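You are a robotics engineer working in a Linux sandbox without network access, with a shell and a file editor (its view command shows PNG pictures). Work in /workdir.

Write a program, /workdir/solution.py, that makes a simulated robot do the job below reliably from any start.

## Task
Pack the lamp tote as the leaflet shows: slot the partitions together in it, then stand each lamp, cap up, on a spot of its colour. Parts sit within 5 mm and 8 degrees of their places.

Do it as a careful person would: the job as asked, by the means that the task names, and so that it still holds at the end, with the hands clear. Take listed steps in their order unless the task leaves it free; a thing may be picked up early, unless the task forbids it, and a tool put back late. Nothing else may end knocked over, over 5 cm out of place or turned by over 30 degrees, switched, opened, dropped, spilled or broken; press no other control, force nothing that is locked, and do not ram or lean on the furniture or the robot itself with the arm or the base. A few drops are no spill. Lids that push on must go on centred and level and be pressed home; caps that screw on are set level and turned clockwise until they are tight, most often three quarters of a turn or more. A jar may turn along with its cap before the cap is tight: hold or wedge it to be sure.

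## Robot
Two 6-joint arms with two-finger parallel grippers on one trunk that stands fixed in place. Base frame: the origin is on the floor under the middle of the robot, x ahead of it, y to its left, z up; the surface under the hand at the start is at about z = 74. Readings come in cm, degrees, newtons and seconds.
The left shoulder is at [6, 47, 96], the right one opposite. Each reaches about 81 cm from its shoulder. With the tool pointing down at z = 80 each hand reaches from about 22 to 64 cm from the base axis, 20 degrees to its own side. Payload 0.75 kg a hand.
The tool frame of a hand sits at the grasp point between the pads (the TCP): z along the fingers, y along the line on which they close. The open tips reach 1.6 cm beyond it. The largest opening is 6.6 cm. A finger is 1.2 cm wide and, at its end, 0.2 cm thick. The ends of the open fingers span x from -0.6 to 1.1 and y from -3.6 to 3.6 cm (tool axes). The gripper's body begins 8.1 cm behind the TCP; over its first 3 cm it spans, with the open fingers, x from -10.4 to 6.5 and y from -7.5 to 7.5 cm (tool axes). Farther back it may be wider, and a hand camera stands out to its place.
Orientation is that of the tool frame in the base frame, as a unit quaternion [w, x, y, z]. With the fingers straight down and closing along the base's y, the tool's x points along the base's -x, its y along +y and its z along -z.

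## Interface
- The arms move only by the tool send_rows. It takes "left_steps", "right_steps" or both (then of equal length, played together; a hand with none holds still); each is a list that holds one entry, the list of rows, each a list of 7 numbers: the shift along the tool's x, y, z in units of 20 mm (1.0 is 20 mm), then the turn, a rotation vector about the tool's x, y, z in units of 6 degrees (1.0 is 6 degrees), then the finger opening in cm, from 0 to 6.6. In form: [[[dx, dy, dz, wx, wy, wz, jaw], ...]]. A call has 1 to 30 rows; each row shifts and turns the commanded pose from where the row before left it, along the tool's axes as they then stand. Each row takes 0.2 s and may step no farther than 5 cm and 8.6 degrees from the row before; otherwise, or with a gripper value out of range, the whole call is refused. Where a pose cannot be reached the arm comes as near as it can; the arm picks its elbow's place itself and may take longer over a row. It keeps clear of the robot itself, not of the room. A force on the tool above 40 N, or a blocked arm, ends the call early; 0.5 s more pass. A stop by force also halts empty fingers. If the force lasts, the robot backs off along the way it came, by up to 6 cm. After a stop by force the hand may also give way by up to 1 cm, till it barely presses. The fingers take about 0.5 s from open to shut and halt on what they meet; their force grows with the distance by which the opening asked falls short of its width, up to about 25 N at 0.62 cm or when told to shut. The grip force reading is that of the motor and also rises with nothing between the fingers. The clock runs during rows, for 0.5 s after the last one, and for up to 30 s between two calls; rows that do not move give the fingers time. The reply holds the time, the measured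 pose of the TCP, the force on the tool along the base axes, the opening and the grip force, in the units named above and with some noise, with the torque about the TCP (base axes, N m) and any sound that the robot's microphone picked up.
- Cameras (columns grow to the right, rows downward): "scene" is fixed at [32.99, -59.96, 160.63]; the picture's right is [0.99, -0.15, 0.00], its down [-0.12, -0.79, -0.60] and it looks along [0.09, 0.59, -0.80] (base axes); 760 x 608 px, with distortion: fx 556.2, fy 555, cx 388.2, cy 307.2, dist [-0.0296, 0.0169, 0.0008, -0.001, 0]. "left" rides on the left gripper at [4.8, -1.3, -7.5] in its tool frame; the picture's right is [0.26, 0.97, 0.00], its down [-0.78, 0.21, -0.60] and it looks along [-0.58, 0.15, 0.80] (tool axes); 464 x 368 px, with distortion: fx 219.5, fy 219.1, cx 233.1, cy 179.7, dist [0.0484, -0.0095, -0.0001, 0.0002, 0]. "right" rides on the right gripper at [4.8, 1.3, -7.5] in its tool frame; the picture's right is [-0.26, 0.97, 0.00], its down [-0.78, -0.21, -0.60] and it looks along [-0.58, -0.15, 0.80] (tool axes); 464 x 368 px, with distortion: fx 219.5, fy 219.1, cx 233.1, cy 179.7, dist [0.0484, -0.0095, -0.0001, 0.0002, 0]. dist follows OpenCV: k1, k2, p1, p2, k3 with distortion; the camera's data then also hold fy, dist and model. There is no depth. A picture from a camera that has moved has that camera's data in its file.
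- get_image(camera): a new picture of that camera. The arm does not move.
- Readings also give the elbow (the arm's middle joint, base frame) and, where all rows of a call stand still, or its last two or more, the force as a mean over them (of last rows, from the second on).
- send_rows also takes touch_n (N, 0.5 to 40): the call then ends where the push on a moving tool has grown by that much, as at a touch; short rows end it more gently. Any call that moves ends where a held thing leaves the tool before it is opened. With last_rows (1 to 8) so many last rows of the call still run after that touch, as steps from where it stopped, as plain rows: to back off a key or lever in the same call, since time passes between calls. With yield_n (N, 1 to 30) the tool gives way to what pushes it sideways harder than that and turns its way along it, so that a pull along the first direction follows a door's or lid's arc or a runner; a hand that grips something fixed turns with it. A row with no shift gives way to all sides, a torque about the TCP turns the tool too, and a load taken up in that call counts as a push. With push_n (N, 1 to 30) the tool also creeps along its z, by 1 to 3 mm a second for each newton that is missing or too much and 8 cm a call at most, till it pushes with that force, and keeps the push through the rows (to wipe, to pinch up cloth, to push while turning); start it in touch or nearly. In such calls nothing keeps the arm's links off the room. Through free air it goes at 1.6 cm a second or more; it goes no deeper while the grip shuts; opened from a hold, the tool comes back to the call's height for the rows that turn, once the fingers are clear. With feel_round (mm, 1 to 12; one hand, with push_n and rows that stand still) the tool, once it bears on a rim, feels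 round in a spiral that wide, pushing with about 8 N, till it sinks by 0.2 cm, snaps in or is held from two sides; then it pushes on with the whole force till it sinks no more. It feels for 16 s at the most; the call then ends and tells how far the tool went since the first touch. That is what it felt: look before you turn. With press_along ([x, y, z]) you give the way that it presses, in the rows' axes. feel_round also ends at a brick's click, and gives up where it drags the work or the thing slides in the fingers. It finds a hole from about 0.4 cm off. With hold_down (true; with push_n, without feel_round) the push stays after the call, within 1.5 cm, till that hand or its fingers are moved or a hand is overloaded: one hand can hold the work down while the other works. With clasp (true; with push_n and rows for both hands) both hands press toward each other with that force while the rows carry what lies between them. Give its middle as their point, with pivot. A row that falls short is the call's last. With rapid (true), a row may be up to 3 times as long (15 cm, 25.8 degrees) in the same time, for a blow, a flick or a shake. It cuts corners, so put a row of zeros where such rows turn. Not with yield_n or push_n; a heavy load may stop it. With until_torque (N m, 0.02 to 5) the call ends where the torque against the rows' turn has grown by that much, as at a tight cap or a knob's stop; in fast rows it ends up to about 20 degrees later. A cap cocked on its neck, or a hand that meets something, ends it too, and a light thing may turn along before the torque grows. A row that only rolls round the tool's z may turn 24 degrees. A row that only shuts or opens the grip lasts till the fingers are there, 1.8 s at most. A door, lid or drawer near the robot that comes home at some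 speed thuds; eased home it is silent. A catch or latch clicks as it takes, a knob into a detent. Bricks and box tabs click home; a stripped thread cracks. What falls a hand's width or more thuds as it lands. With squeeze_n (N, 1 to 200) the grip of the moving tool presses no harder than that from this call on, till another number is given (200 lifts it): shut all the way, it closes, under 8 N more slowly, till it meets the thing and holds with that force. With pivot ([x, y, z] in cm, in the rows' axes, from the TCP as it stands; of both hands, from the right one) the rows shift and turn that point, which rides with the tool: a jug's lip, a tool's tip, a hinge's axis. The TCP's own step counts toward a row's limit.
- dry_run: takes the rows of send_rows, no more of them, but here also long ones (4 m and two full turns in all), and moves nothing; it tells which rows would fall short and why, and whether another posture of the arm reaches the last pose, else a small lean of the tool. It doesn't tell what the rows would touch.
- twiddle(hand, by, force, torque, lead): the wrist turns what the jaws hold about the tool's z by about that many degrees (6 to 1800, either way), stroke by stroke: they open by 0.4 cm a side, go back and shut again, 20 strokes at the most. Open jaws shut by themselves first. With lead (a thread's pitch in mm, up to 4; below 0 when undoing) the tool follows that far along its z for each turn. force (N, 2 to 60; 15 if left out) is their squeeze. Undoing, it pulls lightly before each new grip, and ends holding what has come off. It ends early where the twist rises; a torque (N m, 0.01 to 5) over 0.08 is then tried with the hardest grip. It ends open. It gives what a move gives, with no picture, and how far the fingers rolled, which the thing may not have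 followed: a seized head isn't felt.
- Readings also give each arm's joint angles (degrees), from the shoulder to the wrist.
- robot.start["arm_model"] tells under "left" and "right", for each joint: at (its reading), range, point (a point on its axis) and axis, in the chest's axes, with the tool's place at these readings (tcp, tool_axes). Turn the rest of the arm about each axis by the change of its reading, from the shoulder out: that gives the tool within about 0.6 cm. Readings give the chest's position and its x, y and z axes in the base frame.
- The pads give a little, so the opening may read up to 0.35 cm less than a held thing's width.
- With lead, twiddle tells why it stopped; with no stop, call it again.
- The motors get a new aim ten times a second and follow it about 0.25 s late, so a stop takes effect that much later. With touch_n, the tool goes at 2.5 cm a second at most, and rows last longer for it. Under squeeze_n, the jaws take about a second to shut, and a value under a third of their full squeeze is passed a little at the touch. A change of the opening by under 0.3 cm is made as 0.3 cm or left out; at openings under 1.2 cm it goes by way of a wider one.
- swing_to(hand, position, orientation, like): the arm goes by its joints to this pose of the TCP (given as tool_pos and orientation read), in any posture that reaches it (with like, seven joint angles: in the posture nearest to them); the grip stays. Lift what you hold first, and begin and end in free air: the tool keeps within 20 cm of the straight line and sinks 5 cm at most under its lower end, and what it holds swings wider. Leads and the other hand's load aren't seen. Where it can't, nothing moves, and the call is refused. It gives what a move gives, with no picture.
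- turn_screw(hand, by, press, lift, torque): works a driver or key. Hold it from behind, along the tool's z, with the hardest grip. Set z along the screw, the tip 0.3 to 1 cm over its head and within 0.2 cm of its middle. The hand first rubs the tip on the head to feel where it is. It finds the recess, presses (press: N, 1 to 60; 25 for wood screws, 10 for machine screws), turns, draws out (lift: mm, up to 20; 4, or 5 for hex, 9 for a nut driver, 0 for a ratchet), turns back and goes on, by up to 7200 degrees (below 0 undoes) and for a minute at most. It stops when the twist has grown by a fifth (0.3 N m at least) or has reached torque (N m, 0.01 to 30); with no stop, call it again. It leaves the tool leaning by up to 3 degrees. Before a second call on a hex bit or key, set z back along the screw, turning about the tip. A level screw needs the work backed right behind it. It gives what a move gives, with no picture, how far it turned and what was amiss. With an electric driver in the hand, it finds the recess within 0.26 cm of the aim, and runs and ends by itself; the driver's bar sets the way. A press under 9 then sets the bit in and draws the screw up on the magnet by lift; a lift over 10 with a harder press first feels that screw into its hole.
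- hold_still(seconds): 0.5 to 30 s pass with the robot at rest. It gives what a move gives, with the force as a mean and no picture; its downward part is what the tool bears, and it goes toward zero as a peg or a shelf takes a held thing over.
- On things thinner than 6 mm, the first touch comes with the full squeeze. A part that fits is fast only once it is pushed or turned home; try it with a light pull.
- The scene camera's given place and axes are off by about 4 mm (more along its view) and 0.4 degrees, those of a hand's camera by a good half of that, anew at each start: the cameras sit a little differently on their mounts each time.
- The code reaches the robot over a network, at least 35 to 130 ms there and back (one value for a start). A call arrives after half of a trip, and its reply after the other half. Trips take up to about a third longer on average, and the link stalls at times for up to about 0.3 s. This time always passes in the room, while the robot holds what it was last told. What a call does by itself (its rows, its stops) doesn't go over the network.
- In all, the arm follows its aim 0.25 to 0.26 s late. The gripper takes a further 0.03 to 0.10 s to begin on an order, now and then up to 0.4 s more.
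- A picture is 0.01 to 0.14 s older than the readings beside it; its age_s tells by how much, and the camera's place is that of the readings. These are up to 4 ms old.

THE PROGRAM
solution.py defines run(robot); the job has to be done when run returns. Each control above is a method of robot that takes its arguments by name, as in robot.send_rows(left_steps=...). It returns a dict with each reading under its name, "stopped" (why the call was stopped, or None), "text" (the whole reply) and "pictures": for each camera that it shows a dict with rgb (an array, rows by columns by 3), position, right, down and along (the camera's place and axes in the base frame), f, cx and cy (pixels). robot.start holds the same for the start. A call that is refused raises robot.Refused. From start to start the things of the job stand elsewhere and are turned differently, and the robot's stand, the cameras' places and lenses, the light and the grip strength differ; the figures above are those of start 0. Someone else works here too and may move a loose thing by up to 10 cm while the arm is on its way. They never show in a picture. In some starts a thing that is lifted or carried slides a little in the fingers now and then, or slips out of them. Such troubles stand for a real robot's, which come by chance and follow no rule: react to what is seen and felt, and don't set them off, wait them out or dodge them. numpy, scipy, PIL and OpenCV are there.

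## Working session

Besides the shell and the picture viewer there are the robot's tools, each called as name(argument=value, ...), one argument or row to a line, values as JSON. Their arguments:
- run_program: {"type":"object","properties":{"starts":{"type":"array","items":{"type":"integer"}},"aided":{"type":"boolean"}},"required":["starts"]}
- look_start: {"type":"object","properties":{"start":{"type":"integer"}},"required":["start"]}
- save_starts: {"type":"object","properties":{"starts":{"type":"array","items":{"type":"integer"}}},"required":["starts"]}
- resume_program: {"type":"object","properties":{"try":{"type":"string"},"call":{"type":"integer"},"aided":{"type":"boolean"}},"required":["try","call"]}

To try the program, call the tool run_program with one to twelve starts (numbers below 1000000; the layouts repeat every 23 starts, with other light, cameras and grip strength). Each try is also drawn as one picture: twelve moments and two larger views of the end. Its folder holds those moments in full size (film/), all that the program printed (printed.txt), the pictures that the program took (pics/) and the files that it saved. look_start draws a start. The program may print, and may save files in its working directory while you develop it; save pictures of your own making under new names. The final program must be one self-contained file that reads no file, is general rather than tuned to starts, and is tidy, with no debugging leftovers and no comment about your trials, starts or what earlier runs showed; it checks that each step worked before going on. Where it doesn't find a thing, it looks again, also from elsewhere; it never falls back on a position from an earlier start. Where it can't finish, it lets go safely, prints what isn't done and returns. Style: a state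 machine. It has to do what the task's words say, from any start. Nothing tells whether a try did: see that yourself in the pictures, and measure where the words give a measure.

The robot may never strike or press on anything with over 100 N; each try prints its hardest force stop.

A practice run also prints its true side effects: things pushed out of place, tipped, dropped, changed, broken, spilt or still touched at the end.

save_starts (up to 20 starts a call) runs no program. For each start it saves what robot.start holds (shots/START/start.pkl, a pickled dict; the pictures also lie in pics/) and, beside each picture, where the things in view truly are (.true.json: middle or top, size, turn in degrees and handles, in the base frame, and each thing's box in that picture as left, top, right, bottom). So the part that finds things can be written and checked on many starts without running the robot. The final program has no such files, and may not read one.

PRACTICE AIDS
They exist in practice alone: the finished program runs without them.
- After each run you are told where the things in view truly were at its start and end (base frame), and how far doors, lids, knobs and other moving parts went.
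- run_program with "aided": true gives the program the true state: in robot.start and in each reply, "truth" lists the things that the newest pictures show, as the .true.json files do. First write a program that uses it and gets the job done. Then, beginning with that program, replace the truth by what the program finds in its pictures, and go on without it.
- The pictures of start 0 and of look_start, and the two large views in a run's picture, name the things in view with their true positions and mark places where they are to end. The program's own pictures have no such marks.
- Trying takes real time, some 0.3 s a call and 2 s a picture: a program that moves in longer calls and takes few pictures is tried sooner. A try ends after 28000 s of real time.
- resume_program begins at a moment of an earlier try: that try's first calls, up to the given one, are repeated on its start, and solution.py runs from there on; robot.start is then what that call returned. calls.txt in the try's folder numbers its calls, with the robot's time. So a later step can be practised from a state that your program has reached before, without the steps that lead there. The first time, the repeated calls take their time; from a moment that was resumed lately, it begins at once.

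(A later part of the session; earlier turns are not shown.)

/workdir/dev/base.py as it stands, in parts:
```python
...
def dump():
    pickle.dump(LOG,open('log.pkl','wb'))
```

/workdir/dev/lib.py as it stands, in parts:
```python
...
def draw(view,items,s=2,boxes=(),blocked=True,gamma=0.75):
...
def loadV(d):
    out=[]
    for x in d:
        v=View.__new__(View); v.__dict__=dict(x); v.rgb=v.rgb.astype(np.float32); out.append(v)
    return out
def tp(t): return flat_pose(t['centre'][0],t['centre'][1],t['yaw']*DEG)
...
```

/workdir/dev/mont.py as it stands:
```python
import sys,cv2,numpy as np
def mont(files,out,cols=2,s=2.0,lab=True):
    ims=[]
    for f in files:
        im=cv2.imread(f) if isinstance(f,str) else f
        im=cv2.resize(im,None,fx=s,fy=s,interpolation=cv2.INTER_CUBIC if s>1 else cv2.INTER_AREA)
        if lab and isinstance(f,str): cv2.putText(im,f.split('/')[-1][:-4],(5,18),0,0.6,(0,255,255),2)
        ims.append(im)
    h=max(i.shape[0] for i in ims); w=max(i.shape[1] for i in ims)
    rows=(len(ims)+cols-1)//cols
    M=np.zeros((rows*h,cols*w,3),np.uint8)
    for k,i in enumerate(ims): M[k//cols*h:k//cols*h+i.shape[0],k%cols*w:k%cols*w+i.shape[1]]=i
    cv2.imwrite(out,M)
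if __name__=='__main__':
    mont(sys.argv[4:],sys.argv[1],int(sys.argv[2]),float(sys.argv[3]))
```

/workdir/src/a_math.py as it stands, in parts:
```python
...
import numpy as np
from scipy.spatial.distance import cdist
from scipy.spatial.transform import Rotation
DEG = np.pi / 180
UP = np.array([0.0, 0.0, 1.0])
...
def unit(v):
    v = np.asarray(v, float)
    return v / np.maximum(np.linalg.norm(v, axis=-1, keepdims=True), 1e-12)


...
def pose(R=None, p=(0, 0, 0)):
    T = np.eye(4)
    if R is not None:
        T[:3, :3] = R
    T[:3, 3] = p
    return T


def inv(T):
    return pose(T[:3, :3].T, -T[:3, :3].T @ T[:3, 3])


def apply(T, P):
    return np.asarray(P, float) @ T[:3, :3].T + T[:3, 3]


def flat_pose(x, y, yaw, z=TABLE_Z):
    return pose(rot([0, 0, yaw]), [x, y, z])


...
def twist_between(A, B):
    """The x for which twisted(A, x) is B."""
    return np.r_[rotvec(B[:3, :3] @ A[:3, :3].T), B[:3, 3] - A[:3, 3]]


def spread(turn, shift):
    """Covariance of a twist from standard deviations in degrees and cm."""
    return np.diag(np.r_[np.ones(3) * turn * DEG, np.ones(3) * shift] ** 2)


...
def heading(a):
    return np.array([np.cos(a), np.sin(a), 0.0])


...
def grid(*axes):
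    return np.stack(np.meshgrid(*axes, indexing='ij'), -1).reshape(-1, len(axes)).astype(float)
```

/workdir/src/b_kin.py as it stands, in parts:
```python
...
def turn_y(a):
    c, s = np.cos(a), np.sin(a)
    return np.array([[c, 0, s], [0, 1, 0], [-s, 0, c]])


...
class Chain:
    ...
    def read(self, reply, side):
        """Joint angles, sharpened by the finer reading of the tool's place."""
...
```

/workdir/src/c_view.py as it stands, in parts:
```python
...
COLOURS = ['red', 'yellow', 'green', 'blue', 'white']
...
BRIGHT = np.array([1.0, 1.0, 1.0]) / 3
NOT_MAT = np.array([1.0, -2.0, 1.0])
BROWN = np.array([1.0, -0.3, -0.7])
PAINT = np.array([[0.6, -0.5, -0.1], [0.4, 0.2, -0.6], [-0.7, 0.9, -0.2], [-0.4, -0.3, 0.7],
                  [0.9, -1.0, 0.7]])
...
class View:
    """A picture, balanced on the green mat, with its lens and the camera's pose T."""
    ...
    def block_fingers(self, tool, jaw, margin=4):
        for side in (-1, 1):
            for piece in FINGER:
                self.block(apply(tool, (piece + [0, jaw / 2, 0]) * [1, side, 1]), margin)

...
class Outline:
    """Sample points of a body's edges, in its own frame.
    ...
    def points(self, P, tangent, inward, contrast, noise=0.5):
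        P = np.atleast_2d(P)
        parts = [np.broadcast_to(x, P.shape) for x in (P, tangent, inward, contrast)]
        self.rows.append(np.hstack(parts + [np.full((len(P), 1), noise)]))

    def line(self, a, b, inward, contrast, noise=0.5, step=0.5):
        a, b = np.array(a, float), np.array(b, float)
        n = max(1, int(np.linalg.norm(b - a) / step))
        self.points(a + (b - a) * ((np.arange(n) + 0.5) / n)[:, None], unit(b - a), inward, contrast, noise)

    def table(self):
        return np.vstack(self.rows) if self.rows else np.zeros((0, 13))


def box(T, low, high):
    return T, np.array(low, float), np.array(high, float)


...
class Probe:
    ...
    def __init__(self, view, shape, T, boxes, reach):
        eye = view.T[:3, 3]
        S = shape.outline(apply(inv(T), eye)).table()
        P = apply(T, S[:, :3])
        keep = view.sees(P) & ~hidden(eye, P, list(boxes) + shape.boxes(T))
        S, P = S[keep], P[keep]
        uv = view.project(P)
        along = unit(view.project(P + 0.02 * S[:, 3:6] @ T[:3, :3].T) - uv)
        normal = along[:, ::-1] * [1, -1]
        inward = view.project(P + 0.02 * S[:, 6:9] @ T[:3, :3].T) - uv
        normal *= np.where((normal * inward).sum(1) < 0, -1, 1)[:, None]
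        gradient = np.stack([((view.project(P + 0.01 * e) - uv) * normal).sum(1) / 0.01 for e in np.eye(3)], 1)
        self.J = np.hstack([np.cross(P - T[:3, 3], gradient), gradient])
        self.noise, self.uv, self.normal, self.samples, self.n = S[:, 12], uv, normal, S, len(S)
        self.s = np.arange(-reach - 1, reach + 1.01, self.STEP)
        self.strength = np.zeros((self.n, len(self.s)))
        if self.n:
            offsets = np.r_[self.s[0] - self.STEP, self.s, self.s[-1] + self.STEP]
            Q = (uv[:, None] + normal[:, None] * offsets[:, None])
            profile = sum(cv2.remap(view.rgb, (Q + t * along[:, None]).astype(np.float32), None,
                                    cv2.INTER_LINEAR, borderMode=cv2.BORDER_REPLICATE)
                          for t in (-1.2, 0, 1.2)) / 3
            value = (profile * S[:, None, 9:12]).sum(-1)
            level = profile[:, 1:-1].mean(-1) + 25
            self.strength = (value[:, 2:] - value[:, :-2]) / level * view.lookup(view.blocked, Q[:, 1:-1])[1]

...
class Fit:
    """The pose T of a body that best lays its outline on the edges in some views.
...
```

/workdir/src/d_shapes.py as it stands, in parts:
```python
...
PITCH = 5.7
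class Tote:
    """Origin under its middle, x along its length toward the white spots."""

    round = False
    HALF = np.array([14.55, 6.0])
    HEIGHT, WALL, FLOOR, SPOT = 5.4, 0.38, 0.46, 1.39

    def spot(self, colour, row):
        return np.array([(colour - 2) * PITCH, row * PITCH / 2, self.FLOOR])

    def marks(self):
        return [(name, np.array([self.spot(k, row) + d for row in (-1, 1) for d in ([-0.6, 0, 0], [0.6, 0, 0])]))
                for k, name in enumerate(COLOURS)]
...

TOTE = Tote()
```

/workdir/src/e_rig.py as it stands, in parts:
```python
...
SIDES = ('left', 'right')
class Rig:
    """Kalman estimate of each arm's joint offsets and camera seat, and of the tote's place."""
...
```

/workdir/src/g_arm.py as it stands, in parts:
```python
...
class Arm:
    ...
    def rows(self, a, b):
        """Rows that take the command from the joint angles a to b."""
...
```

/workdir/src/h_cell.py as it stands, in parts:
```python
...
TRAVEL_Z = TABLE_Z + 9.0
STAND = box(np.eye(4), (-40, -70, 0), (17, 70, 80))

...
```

View /workdir/tmp/a.png

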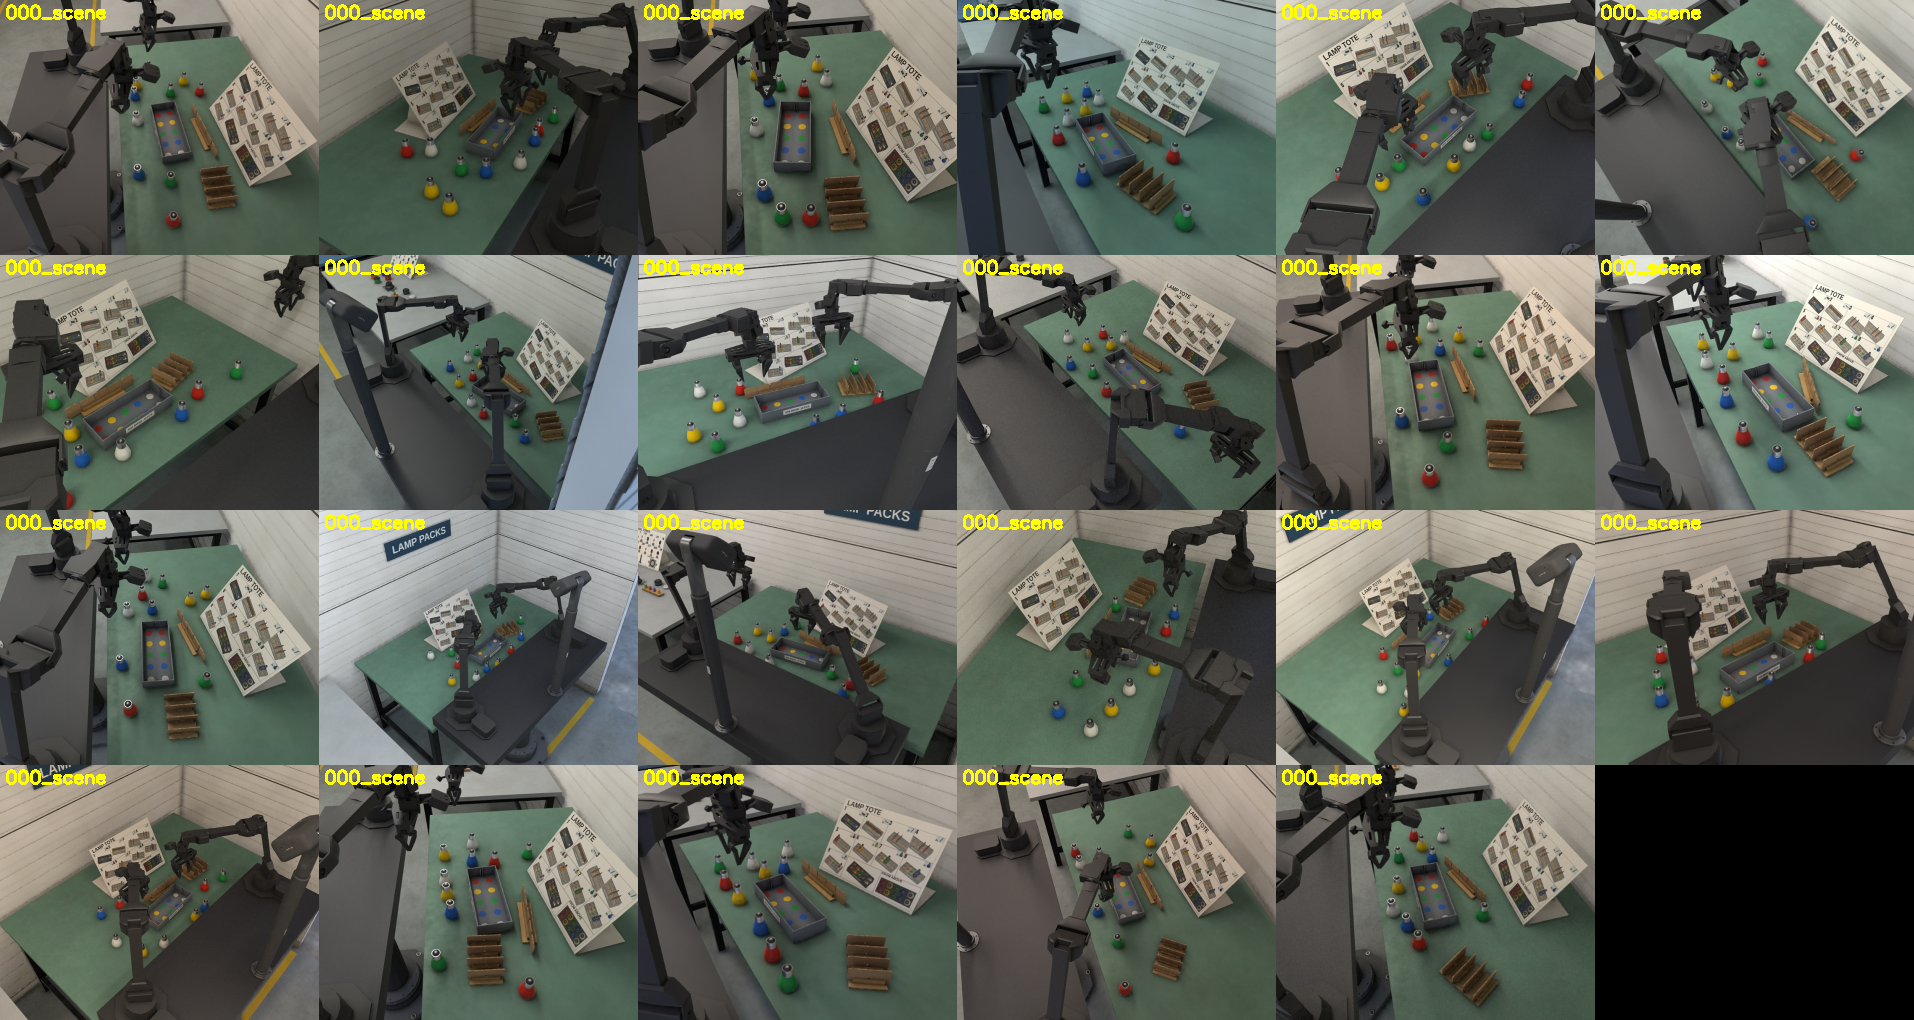

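```bash
cd /workdir; python - <<'EOF'
s=open('/workdir/src/d_shapes.py').read()
s=s.replace('''TOTE = Tote()
''','''class Plate:
    """A partition.  Origin in the middle of its lower edge, x along it."""

    round = False
    HALF_THICK, HEIGHT = 0.15, 5.0

    def __init__(self, name, length, slots, slots_up):
        self.name, self.half, self.slots = name, length / 2, slots if slots_up else []
        rim = [(-self.half, 0), (self.half, 0), (self.half, 4.2), (self.half - 0.35, 5)]
        for s in sorted(slots, reverse=True):
            rim += [(s + 0.58, 5), (s + 0.22, 4.2), (s + 0.22, 2.5), (s - 0.22, 2.5), (s - 0.22, 4.2), (s - 0.58, 5)]
        rim += [(0.35 - self.half, 5), (-self.half, 4.2)]
        self.rim = np.array([[x, 0, z] for x, z in rim] if slots_up else [[x, 0, 5 - z] for x, z in rim[::-1]], float)

    def boxes(self, T):
        return [box(T, (-self.half, -self.HALF_THICK, 0), (self.half, self.HALF_THICK, self.HEIGHT))]

    def balls(self):
        along = np.linspace(0.4 - self.half, self.half - 0.4, int(self.half * 1.5))
        return grid(along, [0], [0.4, 2.5, 4.6], [0.4])

    def marks(self):
        return [('card', grid(np.linspace(0.7 - self.half, self.half - 0.7, 7), [0], [1.7, 4.0]))]

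    def outline(self, eye):
        edges = Outline()
        across = np.array([0.0, 1, 0])
        for a, b in zip(self.rim, np.roll(self.rim, -1, 0)):
            out = unit(np.cross(across, b - a))
            in_slot = abs(a[0]) < self.half - 1 and min(a[2], b[2]) > 0.5 and max(a[2], b[2]) < 4.5
            if in_slot and abs(eye[0] - a[0]) > 0.5 * abs(eye[1]):
                continue
            for side in (-1, 1):
                if (eye[1] * side > self.HALF_THICK) != (out @ (eye - a) > 0):
                    face = across * side * self.HALF_THICK
                    edges.line(a + face, b + face, -out - across * side, BROWN, 0.8 if in_slot else 0.4, 0.35)
        return edges


class Holder:
    """The wooden foot in which partitions stand at first, with those that are still in it."""

    round = False
    BASE, TOP = 0.8, 2.2

    def __init__(self, name, half, seats, plate):
        self.name, self.half, self.plate = name, np.array(half), plate
        self.seats = [pose(None, [0, y, self.BASE]) for y in seats]

    def boxes(self, T):
        rails = [box(T @ seat, (1 - self.half[0], y - 0.3, 0), (self.half[0] - 1, y + 0.3, self.TOP - self.BASE))
                 for seat in self.seats for y in (-0.52, 0.52)]
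        return rails + [box(T, np.r_[-self.half, 0], np.r_[self.half, self.BASE])]

    def marks(self):
        inner, outer = self.half - 0.7, self.half + 1.2
        corners = grid((-1, 1), (-1, 1))
        return [('card', np.c_[grid((-1, 0, 1), (-1, 0, 1)) * inner, np.full(9, self.BASE)]),
                ('mat', np.c_[corners * outer, np.zeros(4)])]

    def outline(self, eye):
        edges = Outline()
        for axis, sign in itertools.product((0, 1), (-1, 1)):
            out, along = np.eye(3)[axis] * sign, np.eye(3)[1 - axis] * (self.half[1 - axis] - 0.3)
            facing = eye @ out > self.half[axis]
            middle = out * self.half[axis] + UP * (0 if facing else self.BASE)
            edges.line(middle - along, middle + along, UP if facing else -out, BROWN, 0.9 if facing else 0.4)
        return edges


class Group:
    """Several bodies, each with its pose in a common frame, seen as one."""

    round = False

    def __init__(self, members):
        self.members = members

    def boxes(self, T):
        return [b for shape, local in self.members for b in shape.boxes(T @ local)]

    def marks(self):
        return [(kind, apply(local, M)) for shape, local in self.members for kind, M in shape.marks()]

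    def outline(self, eye):
        edges = Outline()
        for shape, local in self.members:
            S = shape.outline(apply(inv(local), eye)).table()
            edges.rows.append(np.hstack([apply(local, S[:, :3]), S[:, 3:6] @ local[:3, :3].T,
                                         S[:, 6:9] @ local[:3, :3].T, S[:, 9:]]))
        return edges


class Lamp:
    """Origin in the middle of its face, z toward the cap."""

    round = True
    GLASS = np.array([[0, 1.9], [0.15, 2.2], [0.5, 2.43], [1.0, 2.5], [1.6, 2.43], [2.5, 2.15], [4.8, 1.4]])
    CAP, NECK, SHOULDER, HEIGHT, SEAL = 1.3, 4.85, 7.0, 7.7, 1.1

    def __init__(self, colour):
        self.colour, self.name = colour, COLOURS[colour] + ' lamp'
        self.z = np.r_[np.linspace(0, 1.6, 160, endpoint=False), np.linspace(1.6, 4.8, 160)]
        profile = PchipInterpolator(*self.GLASS.T)
        self.r, self.slope = profile(self.z), profile(self.z, 1)

    def boxes(self, T):
        return [box(T, (-r, -r, a), (r, r, b)) for a, b, r in
                ((0, 2.3, 2.5), (2.3, 3.6, 2.15), (3.6, self.NECK, 1.7), (self.NECK, self.HEIGHT, self.CAP))]

    def balls(self):
        ring = [np.r_[1.45 * heading(a)[:2], 1.05, 1.05] for a in np.arange(10) * np.pi / 5]
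        return np.array(ring + [[0, 0, 3.2, 2.0], [0, 0, 6.3, 1.4]])

    def marks(self):
        return [(COLOURS[self.colour], np.array([[1.7, 0, 1], [-1.7, 0, 1], [0, 1.7, 1], [0, -1.7, 1], [0, 0, 2.5]])),
                ('plain', np.array([[0, 0, 6.0], [0, 0, 7.2]]))]

    def outline(self, eye):
        edges = Outline()
        far = max(np.hypot(eye[0], eye[1]), 1e-3)
        toward = np.array([eye[0], eye[1], 0]) / far if far > 1e-3 else heading(0)
        aside = np.cross(UP, toward)

        def around(cosine, side):
            return np.outer(cosine, toward) + np.outer(side * np.sqrt(1 - cosine ** 2), aside)

        paint = PAINT[self.colour]
        grazing = (self.r + self.slope * (eye[2] - self.z)) / far
        fine = np.interp(np.linspace(-1, 1, 60), grazing[::-1], self.z[::-1])
        z = np.unique(np.r_[fine, self.z[abs(grazing) < 1]])
        cosine = np.clip(np.interp(z, self.z, grazing), -1, 1)
        for side in (-1, 1):
            radial = around(cosine, side)
            P = radial * np.interp(z, self.z, self.r)[:, None] + np.outer(z, UP)
            way = np.r_[0, np.cumsum(np.linalg.norm(np.diff(P, axis=0), axis=1))]
            k = np.unique(np.searchsorted(way, np.arange(0.15, way[-1], 0.3)))
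            normal = unit(radial[k] - np.outer(np.interp(z[k], self.z, self.slope), UP))
            behind = np.linalg.norm(np.cross(unit(eye - P[k]), UP * 6.2 - P[k]), axis=1) < self.CAP + 0.25
            free = ~behind | (z[k] > 4) & (eye[2] - 6 < far)
            if free.any():
                edges.points(P[k][free], unit(np.cross(normal, eye - P[k]))[free], -normal[free], paint, 0.4)
            if far > max(3.0, 0.5 * abs(eye[2] - 6)):
                flank = around(np.array([self.CAP / far]), side)[0]
                edges.line(self.CAP * flank + 5.6 * UP, self.CAP * flank + self.SHOULDER * UP, -flank, NOT_MAT, 0.7, 0.3)
        ring = np.array([heading(a) for a in np.arange(20) * np.pi / 10])
        if eye[2] > self.SHOULDER + 0.25 * far:
            seen = ring[ring @ toward * far > -1.2 * (eye[2] - self.SHOULDER)]
            edges.points(self.SEAL * seen + self.SHOULDER * UP, np.cross(UP, seen), seen, BRIGHT, 0.6)
        front = ring[ring @ toward * far > max(0.5 * far, 3)]
        if len(front) and COLOURS[self.colour] != 'white':
            edges.points(self.CAP * front + self.NECK * UP, np.cross(UP, front), front - UP, paint, 0.6)
        return edges


class Leaflet:
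    """The leaning board.  Origin in the middle of its lower edge, x away from the robot."""

    round, name = False, 'leaflet'
    HALF, LENGTH = 21.05, 30.3
    BOARD = pose(turn_y(30 * DEG), [0, 0, 0.3])

    def boxes(self, T):
        return [box(T @ self.BOARD, (0, -self.HALF, 0), (0.5, self.HALF, self.LENGTH)),
                box(T, (0, -self.HALF, 0), (20, self.HALF, 0.3))]

    def marks(self):
        along = np.linspace(-19, 19, 9)
        border = np.vstack([grid([0], along, [0.8]), grid([0], (-20, 20), (4, 8, 14, 20)), grid([0], along[1::2], [24])])
        return [('white', apply(self.BOARD, border)),
                ('mat', np.vstack([grid([-1.8], along, [0]), grid((1, 4), (-23, 23), [0])]))]

    def outline(self, eye):
        edges = Outline()
        a, b = apply(self.BOARD, grid([0], (-self.HALF, self.HALF), [0]))
        edges.line(a, b, self.BOARD[:3, 2], BRIGHT, 1.0, 1.0)
        for foot in (a, b):
            if (eye[1] - foot[1]) * foot[1] < 0:
                edges.line(foot, foot + 7 * self.BOARD[:3, 2], -foot * [0, 1, 0], BRIGHT, 1.0)
        return edges


TOTE, LEAFLET = Tote(), Leaflet()
LONG = Plate('long partition', 28.0, [PITCH * (k - 1.5) for k in range(4)], True)
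SHORT = Plate('short partition', 11.0, [0.0], False)
HOLDERS = [Holder('narrow holder', (9, 2.5), [0], LONG), Holder('wide holder', (5, 8), [-6, -2, 2, 6], SHORT)]
LAMPS = [Lamp(k) for k in range(len(COLOURS))]
''')
s=s.replace("    round = False\n    HALF = np.array([14.55","    round, name = False, 'tote'\n    HALF = np.array([14.55")
open('/workdir/src/d_shapes.py','w').write(s)
s=open('/workdir/src/c_view.py').read()
s=s.replace("list(boxes) + shape.boxes(T))","list(boxes) + ([] if shape.round else shape.boxes(T)))")
open('/workdir/src/c_view.py','w').write(s)
EOF
sed -i 's/^from scipy.spatial.distance import cdist/from scipy.interpolate import PchipInterpolator\nfrom scipy.spatial.distance import cdist/' src/a_math.py
sed -i 's/STAND = box(np.eye(4), (-40, -70, 0), (17, 70, 80))/STAND = box(np.eye(4), (-40, -62, 0), (18.8, 62, 83.4))/' src/h_cell.py
cat > tmp/t.py <<'EOF'
import sys; sys.path.insert(0,'/workdir/dev')
from lib import *
D=pickle.load(open('runs/006_start0/log.pkl','rb')); V=loadV(D['V'])
tr=D['start']['truth']; g=lambda n:[t for t in tr if n in t['name']]
A=flat_pose(*D['x'][24:])@inv(tp(g('tote')[0]))
items=[(TOTE,flat_pose(*D['x'][24:]))]
for h,T in zip(HOLDERS,(A@tp(g('long')[0]),A@flat_pose(58.18,-27.7,-1.5*DEG))): items.append((Group([(h,np.eye(4))]+[(h.plate,s) for s in h.seats]),T))
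items.append((LEAFLET,A@flat_pose(68.8,-8.3,6.4*DEG)))
for k,c in enumerate(COLOURS):
    for t in g(c+' refl'): items.append((LAMPS[k],A@tp(t)))
out=[]
for i,(s,T) in enumerate(items):
    B=[b for j,(s2,T2) in enumerate(items) if j!=i for b in s2.boxes(T2)]
    t0=time.time()
    f=Fit(V,s,T,spread(np.array([.01,.01,1.]),np.array([.3,.3,.01])),B,search=False)
    sh=[]
    for v in V:
        f1=Fit([v],s,f.T,spread(np.array([.1,.1,.5]),np.array([.2,.2,.03])),B,search=False)
        if f1.seen>25: sh.append((f1.share,*twist_between(f.T,f1.T)[3:5]))
    sh=np.array(sh)
    print(getattr(s,'name','grp'),f.hits,'%.2f'%f.share,twist_between(T,f.T)[2:5]/[DEG,1,1],len(sh),np.percentile(sh[:,0],[0,20,50]),sh[:,1:].std(0),abs(sh[:,1:]).max(0))
    out.append((s,f.T))
B=[b for s2,T2 in out for b in s2.boxes(T2) if not s2.round]
pickle.dump([T for s,T in out],open('tmp/poses6.pkl','wb'))
mont([draw(V[k],out,2,B)[:480] for k in (14,17,21,29,34,36)],'tmp/a.png',2,1)
EOF
python tmp/t.py
```

```text
tote 6839 0.87 [ 0.003 -0.002  0.002] 30 [0.557 0.86  0.944] [0.044 0.065] [0.113 0.146]
grp 2333 0.70 [-0.041  0.042  0.012] 31 [0.645 0.73  0.803] [0.069 0.078] [0.155 0.173]
grp 1722 0.42 [-0.888 -0.221  0.001] 22 [0.059 0.472 0.615] [0.11  0.144] [0.297 0.342]
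leaflet 536 0.71 [ 0.082 -0.161 -0.003] 12 [0.172 0.723 0.971] [0.061 0.018] [0.166 0.04 ]
red lamp 870 0.78 [0.    0.034 0.082] 18 [0.561 0.85  0.941] [0.085 0.078] [0.208 0.262]
red lamp 292 0.68 [ 0.    -0.152 -0.006] 6 [0.75  0.9   0.937] [0.066 0.106] [0.151 0.217]
yellow lamp 185 0.72 [ 0.    -0.168  0.014] 4 [0.58  0.652 0.747] [0.072 0.021] [0.171 0.036]
yellow lamp 756 0.74 [ 0.    -0.089  0.082] 15 [0.547 0.794 0.873] [0.087 0.05 ] [0.185 0.118]
green lamp 445 0.60 [-0.    -0.047  0.04 ] 10 [0.49  0.628 0.706] [0.057 0.115] [0.114 0.236]
green lamp 471 0.61 [-0.    -0.034  0.   ] 12 [0.397 0.504 0.647] [0.075 0.058] [0.137 0.136]
blue lamp 213 0.55 [ 0.    -0.044  0.063] 6 [0.433 0.466 0.629] [0.036 0.03 ] [0.06  0.063]
blue lamp 199 0.59 [ 0.    -0.198  0.075] 5 [0.595 0.696 0.848] [0.076 0.082] [0.15  0.184]
white lamp 98 0.40 [0.    0.093 0.163] 4 [0.146 0.383 0.592] [0.076 0.034] [0.176 0.046]
white lamp 307 0.51 [ 0.     0.004 -0.098] 10 [0.288 0.39  0.487] [0.1   0.063] [0.251 0.121]
```

View /workdir/tmp/a.png

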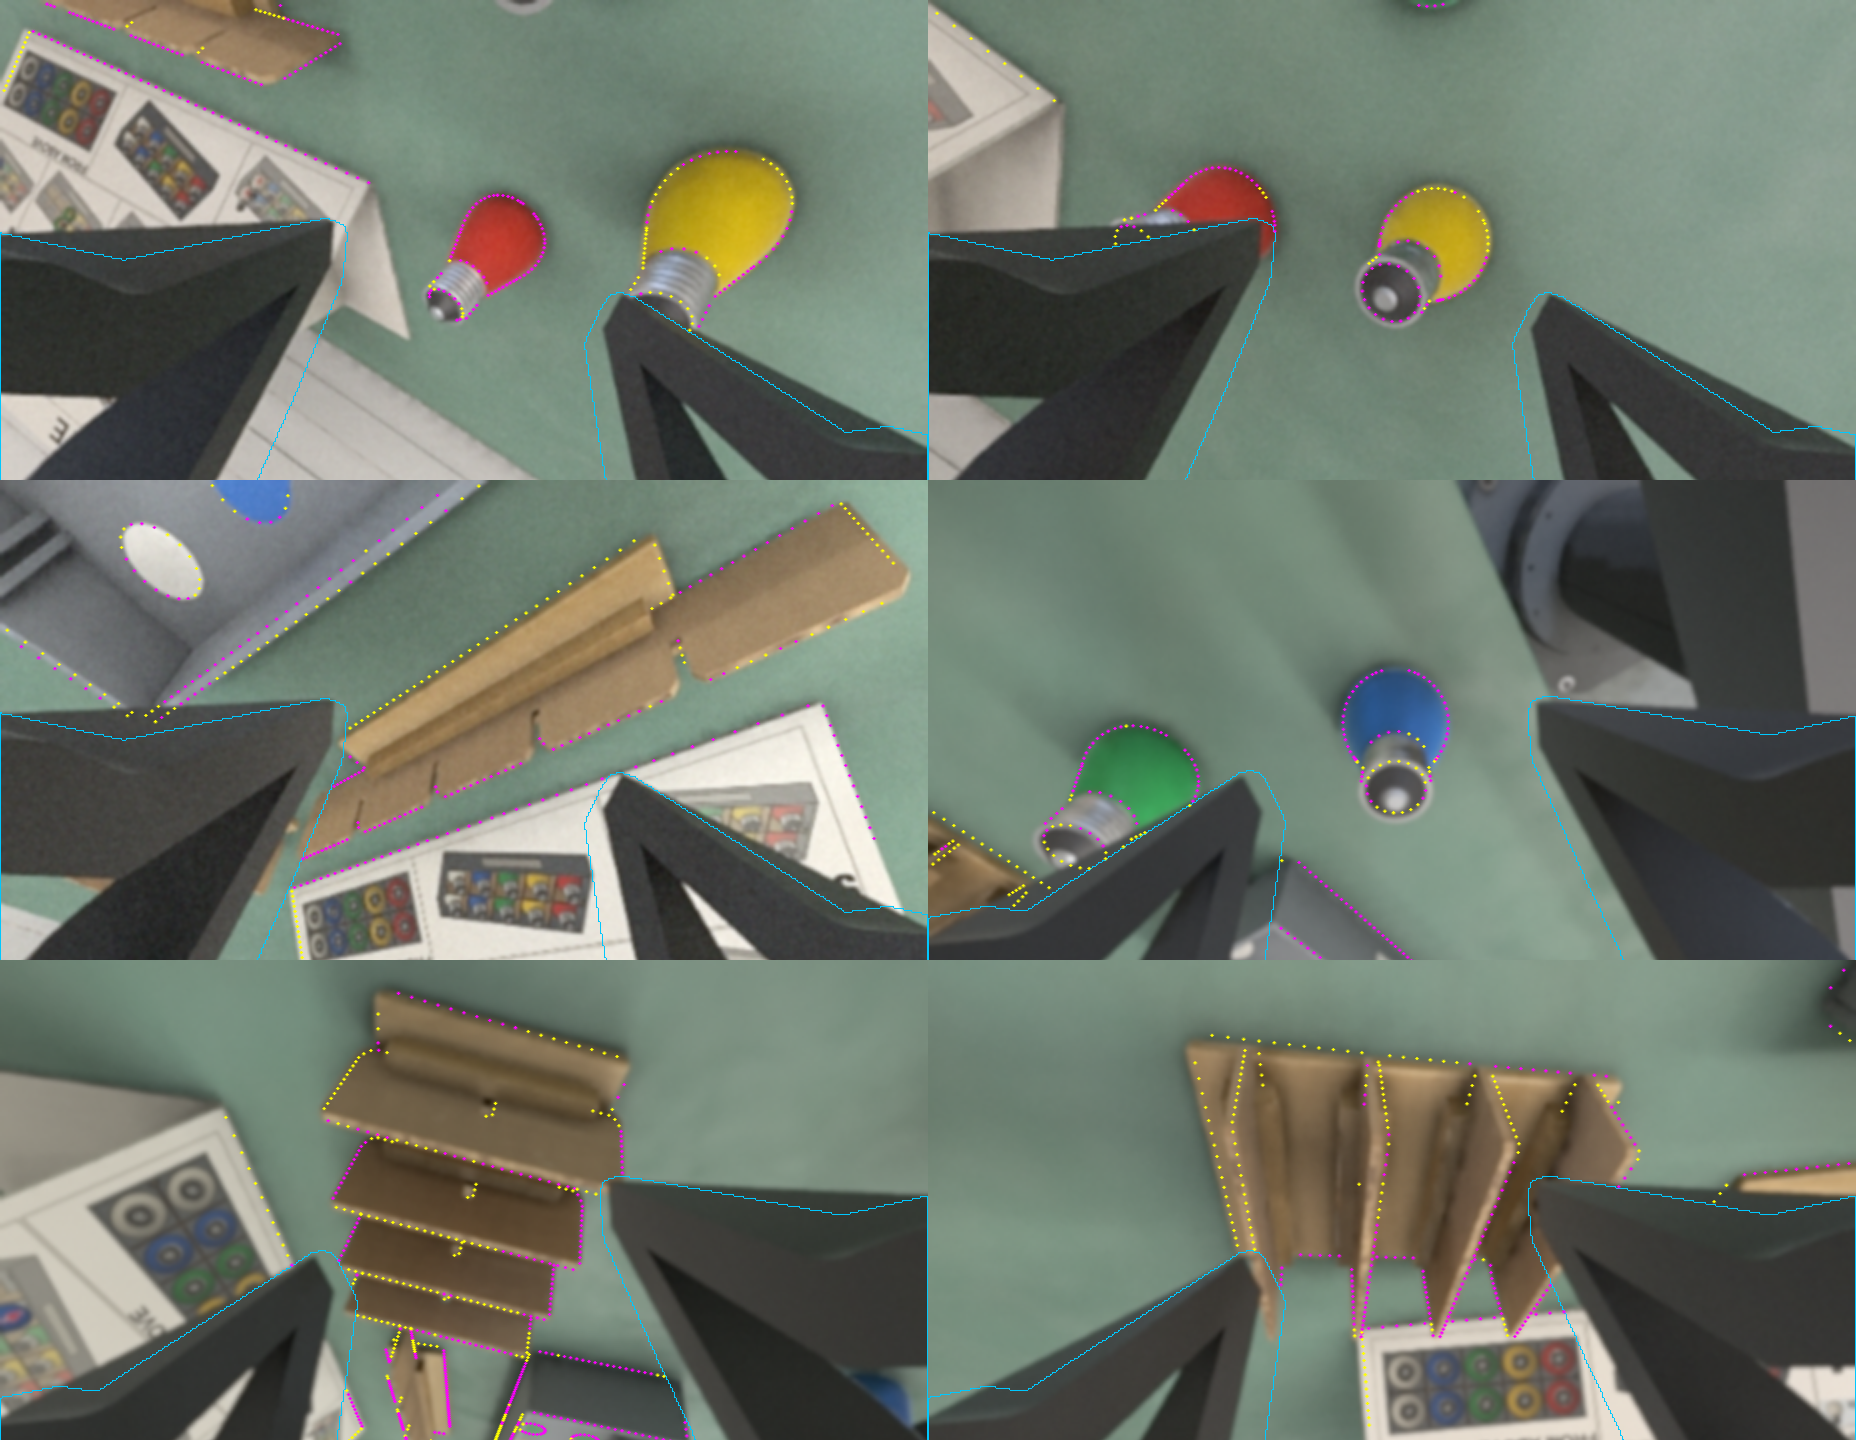

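```bash
cd /workdir; cat > tmp/fing.py <<'EOF'
import sys; sys.path.insert(0,'/workdir/dev')
from lib import *
from scipy.optimize import minimize
L=pickle.load(open('runs/005_start2/log.pkl','rb')); rig=Rig(L[0][1])
D=pickle.load(open('runs/006_start0/log.pkl','rb')); V=loadV(D['V']); r6=Rig(D['start']); r6.x=D['x']
S=[]
for t,r in L:
    if t=='jaw': jr=r
    if t=='img':
        h=list(r['pictures'])[0]; v=View(r['pictures'][h]); v.T=rig.seats[h]; S.append((v,jr[h+'_gripper_width'],h,v.rgb.max(-1)<62))
for h in SIDES:
    m=np.median([v.rgb.max(-1) for v in V if v.side==h],0); v=[v for v in V if v.side==h][0]; v.T=r6.seat(h); S.append((v,6.59,None,m<62))
def pieces(p):
    x1,x2,t0,xa,za,ia,oa,xb,zb,ib,ob,xk,zk,ok,ik=p[:15]
    A=np.array([[x1,0,1.6],[-x2,0,1.6],[x1,t0,1.6],[-x2,t0,1.6],[xa,ia,za],[xa,oa,za],[xb,ib,zb],[xb,ob,zb]])
    B=np.array([[xa,ia,za],[xa,oa,za],[xk,ik,zk],[xk,ok,zk],[xk,ik,-6.9],[xk,ok,-6.9],[xb,ib,zb],[xb,ob,zb],[-2,ib,-6.9],[-2,ob,-6.9]])
    return [A,B]
def masks(p):
    global FINGER
    FINGER=pieces(p); out=[]
    for v,jaw,h,m in S:
        v.blocked[:]=0
        d=np.eye(4) if h is None else pose(None,p[15:18] if h=='left' else p[18:21])
        v.block_fingers(d,jaw,1); out.append(v.blocked.copy())
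    return out
Dm=[cv2.distanceTransform((1-cv2.morphologyEx(m.astype(np.uint8),cv2.MORPH_OPEN,np.ones((5,5),np.uint8))),cv2.DIST_L2,3) for v,j,h,m in S]
def cost(p):
    c=0
    for b,(v,jaw,h,m),d in zip(masks(p),S,Dm):
        top=np.s_[60:330]
        c+=(4*((d[top]==0)&(b[top]==0)).sum()+((d[top]>0)&(b[top]==1)).sum())*(4 if h is None else 1)
    return c
p=np.array([.6,.6,.25,1.7,-3.9,.3,2.2,-3,-5.8,.4,2.2,2.95,-5.1,2.2,.3,0,0,0,0,0,0])
best=cost(p); rng=np.random.default_rng(0); print(best)
for it in range(2500):
    q=p+rng.normal(size=21)*(rng.random(21)<.15)*np.r_[[.04]*3,[.15]*12,[.04]*6]; c=cost(q)
    if c<best: best,p=c,q
print(best,p.round(2))
ims=[]
for b,(v,jaw,h,m) in zip(masks(p),S): ims.append(draw(v,[],1))
mont(ims,'tmp/a.png',4,1)
EOF
time python tmp/fing.py
```

```text
747496
571805 [ 0.44  0.58  0.27  0.66 -4.85  0.62  1.84 -2.56 -6.27 -0.13  3.23  2.84 -4.99  2.72  0.31  0.22 -0.22  0.37  0.22  0.34  0.15]
real	0m24.190s
user	0m23.886s
sys	0m0.257s
```

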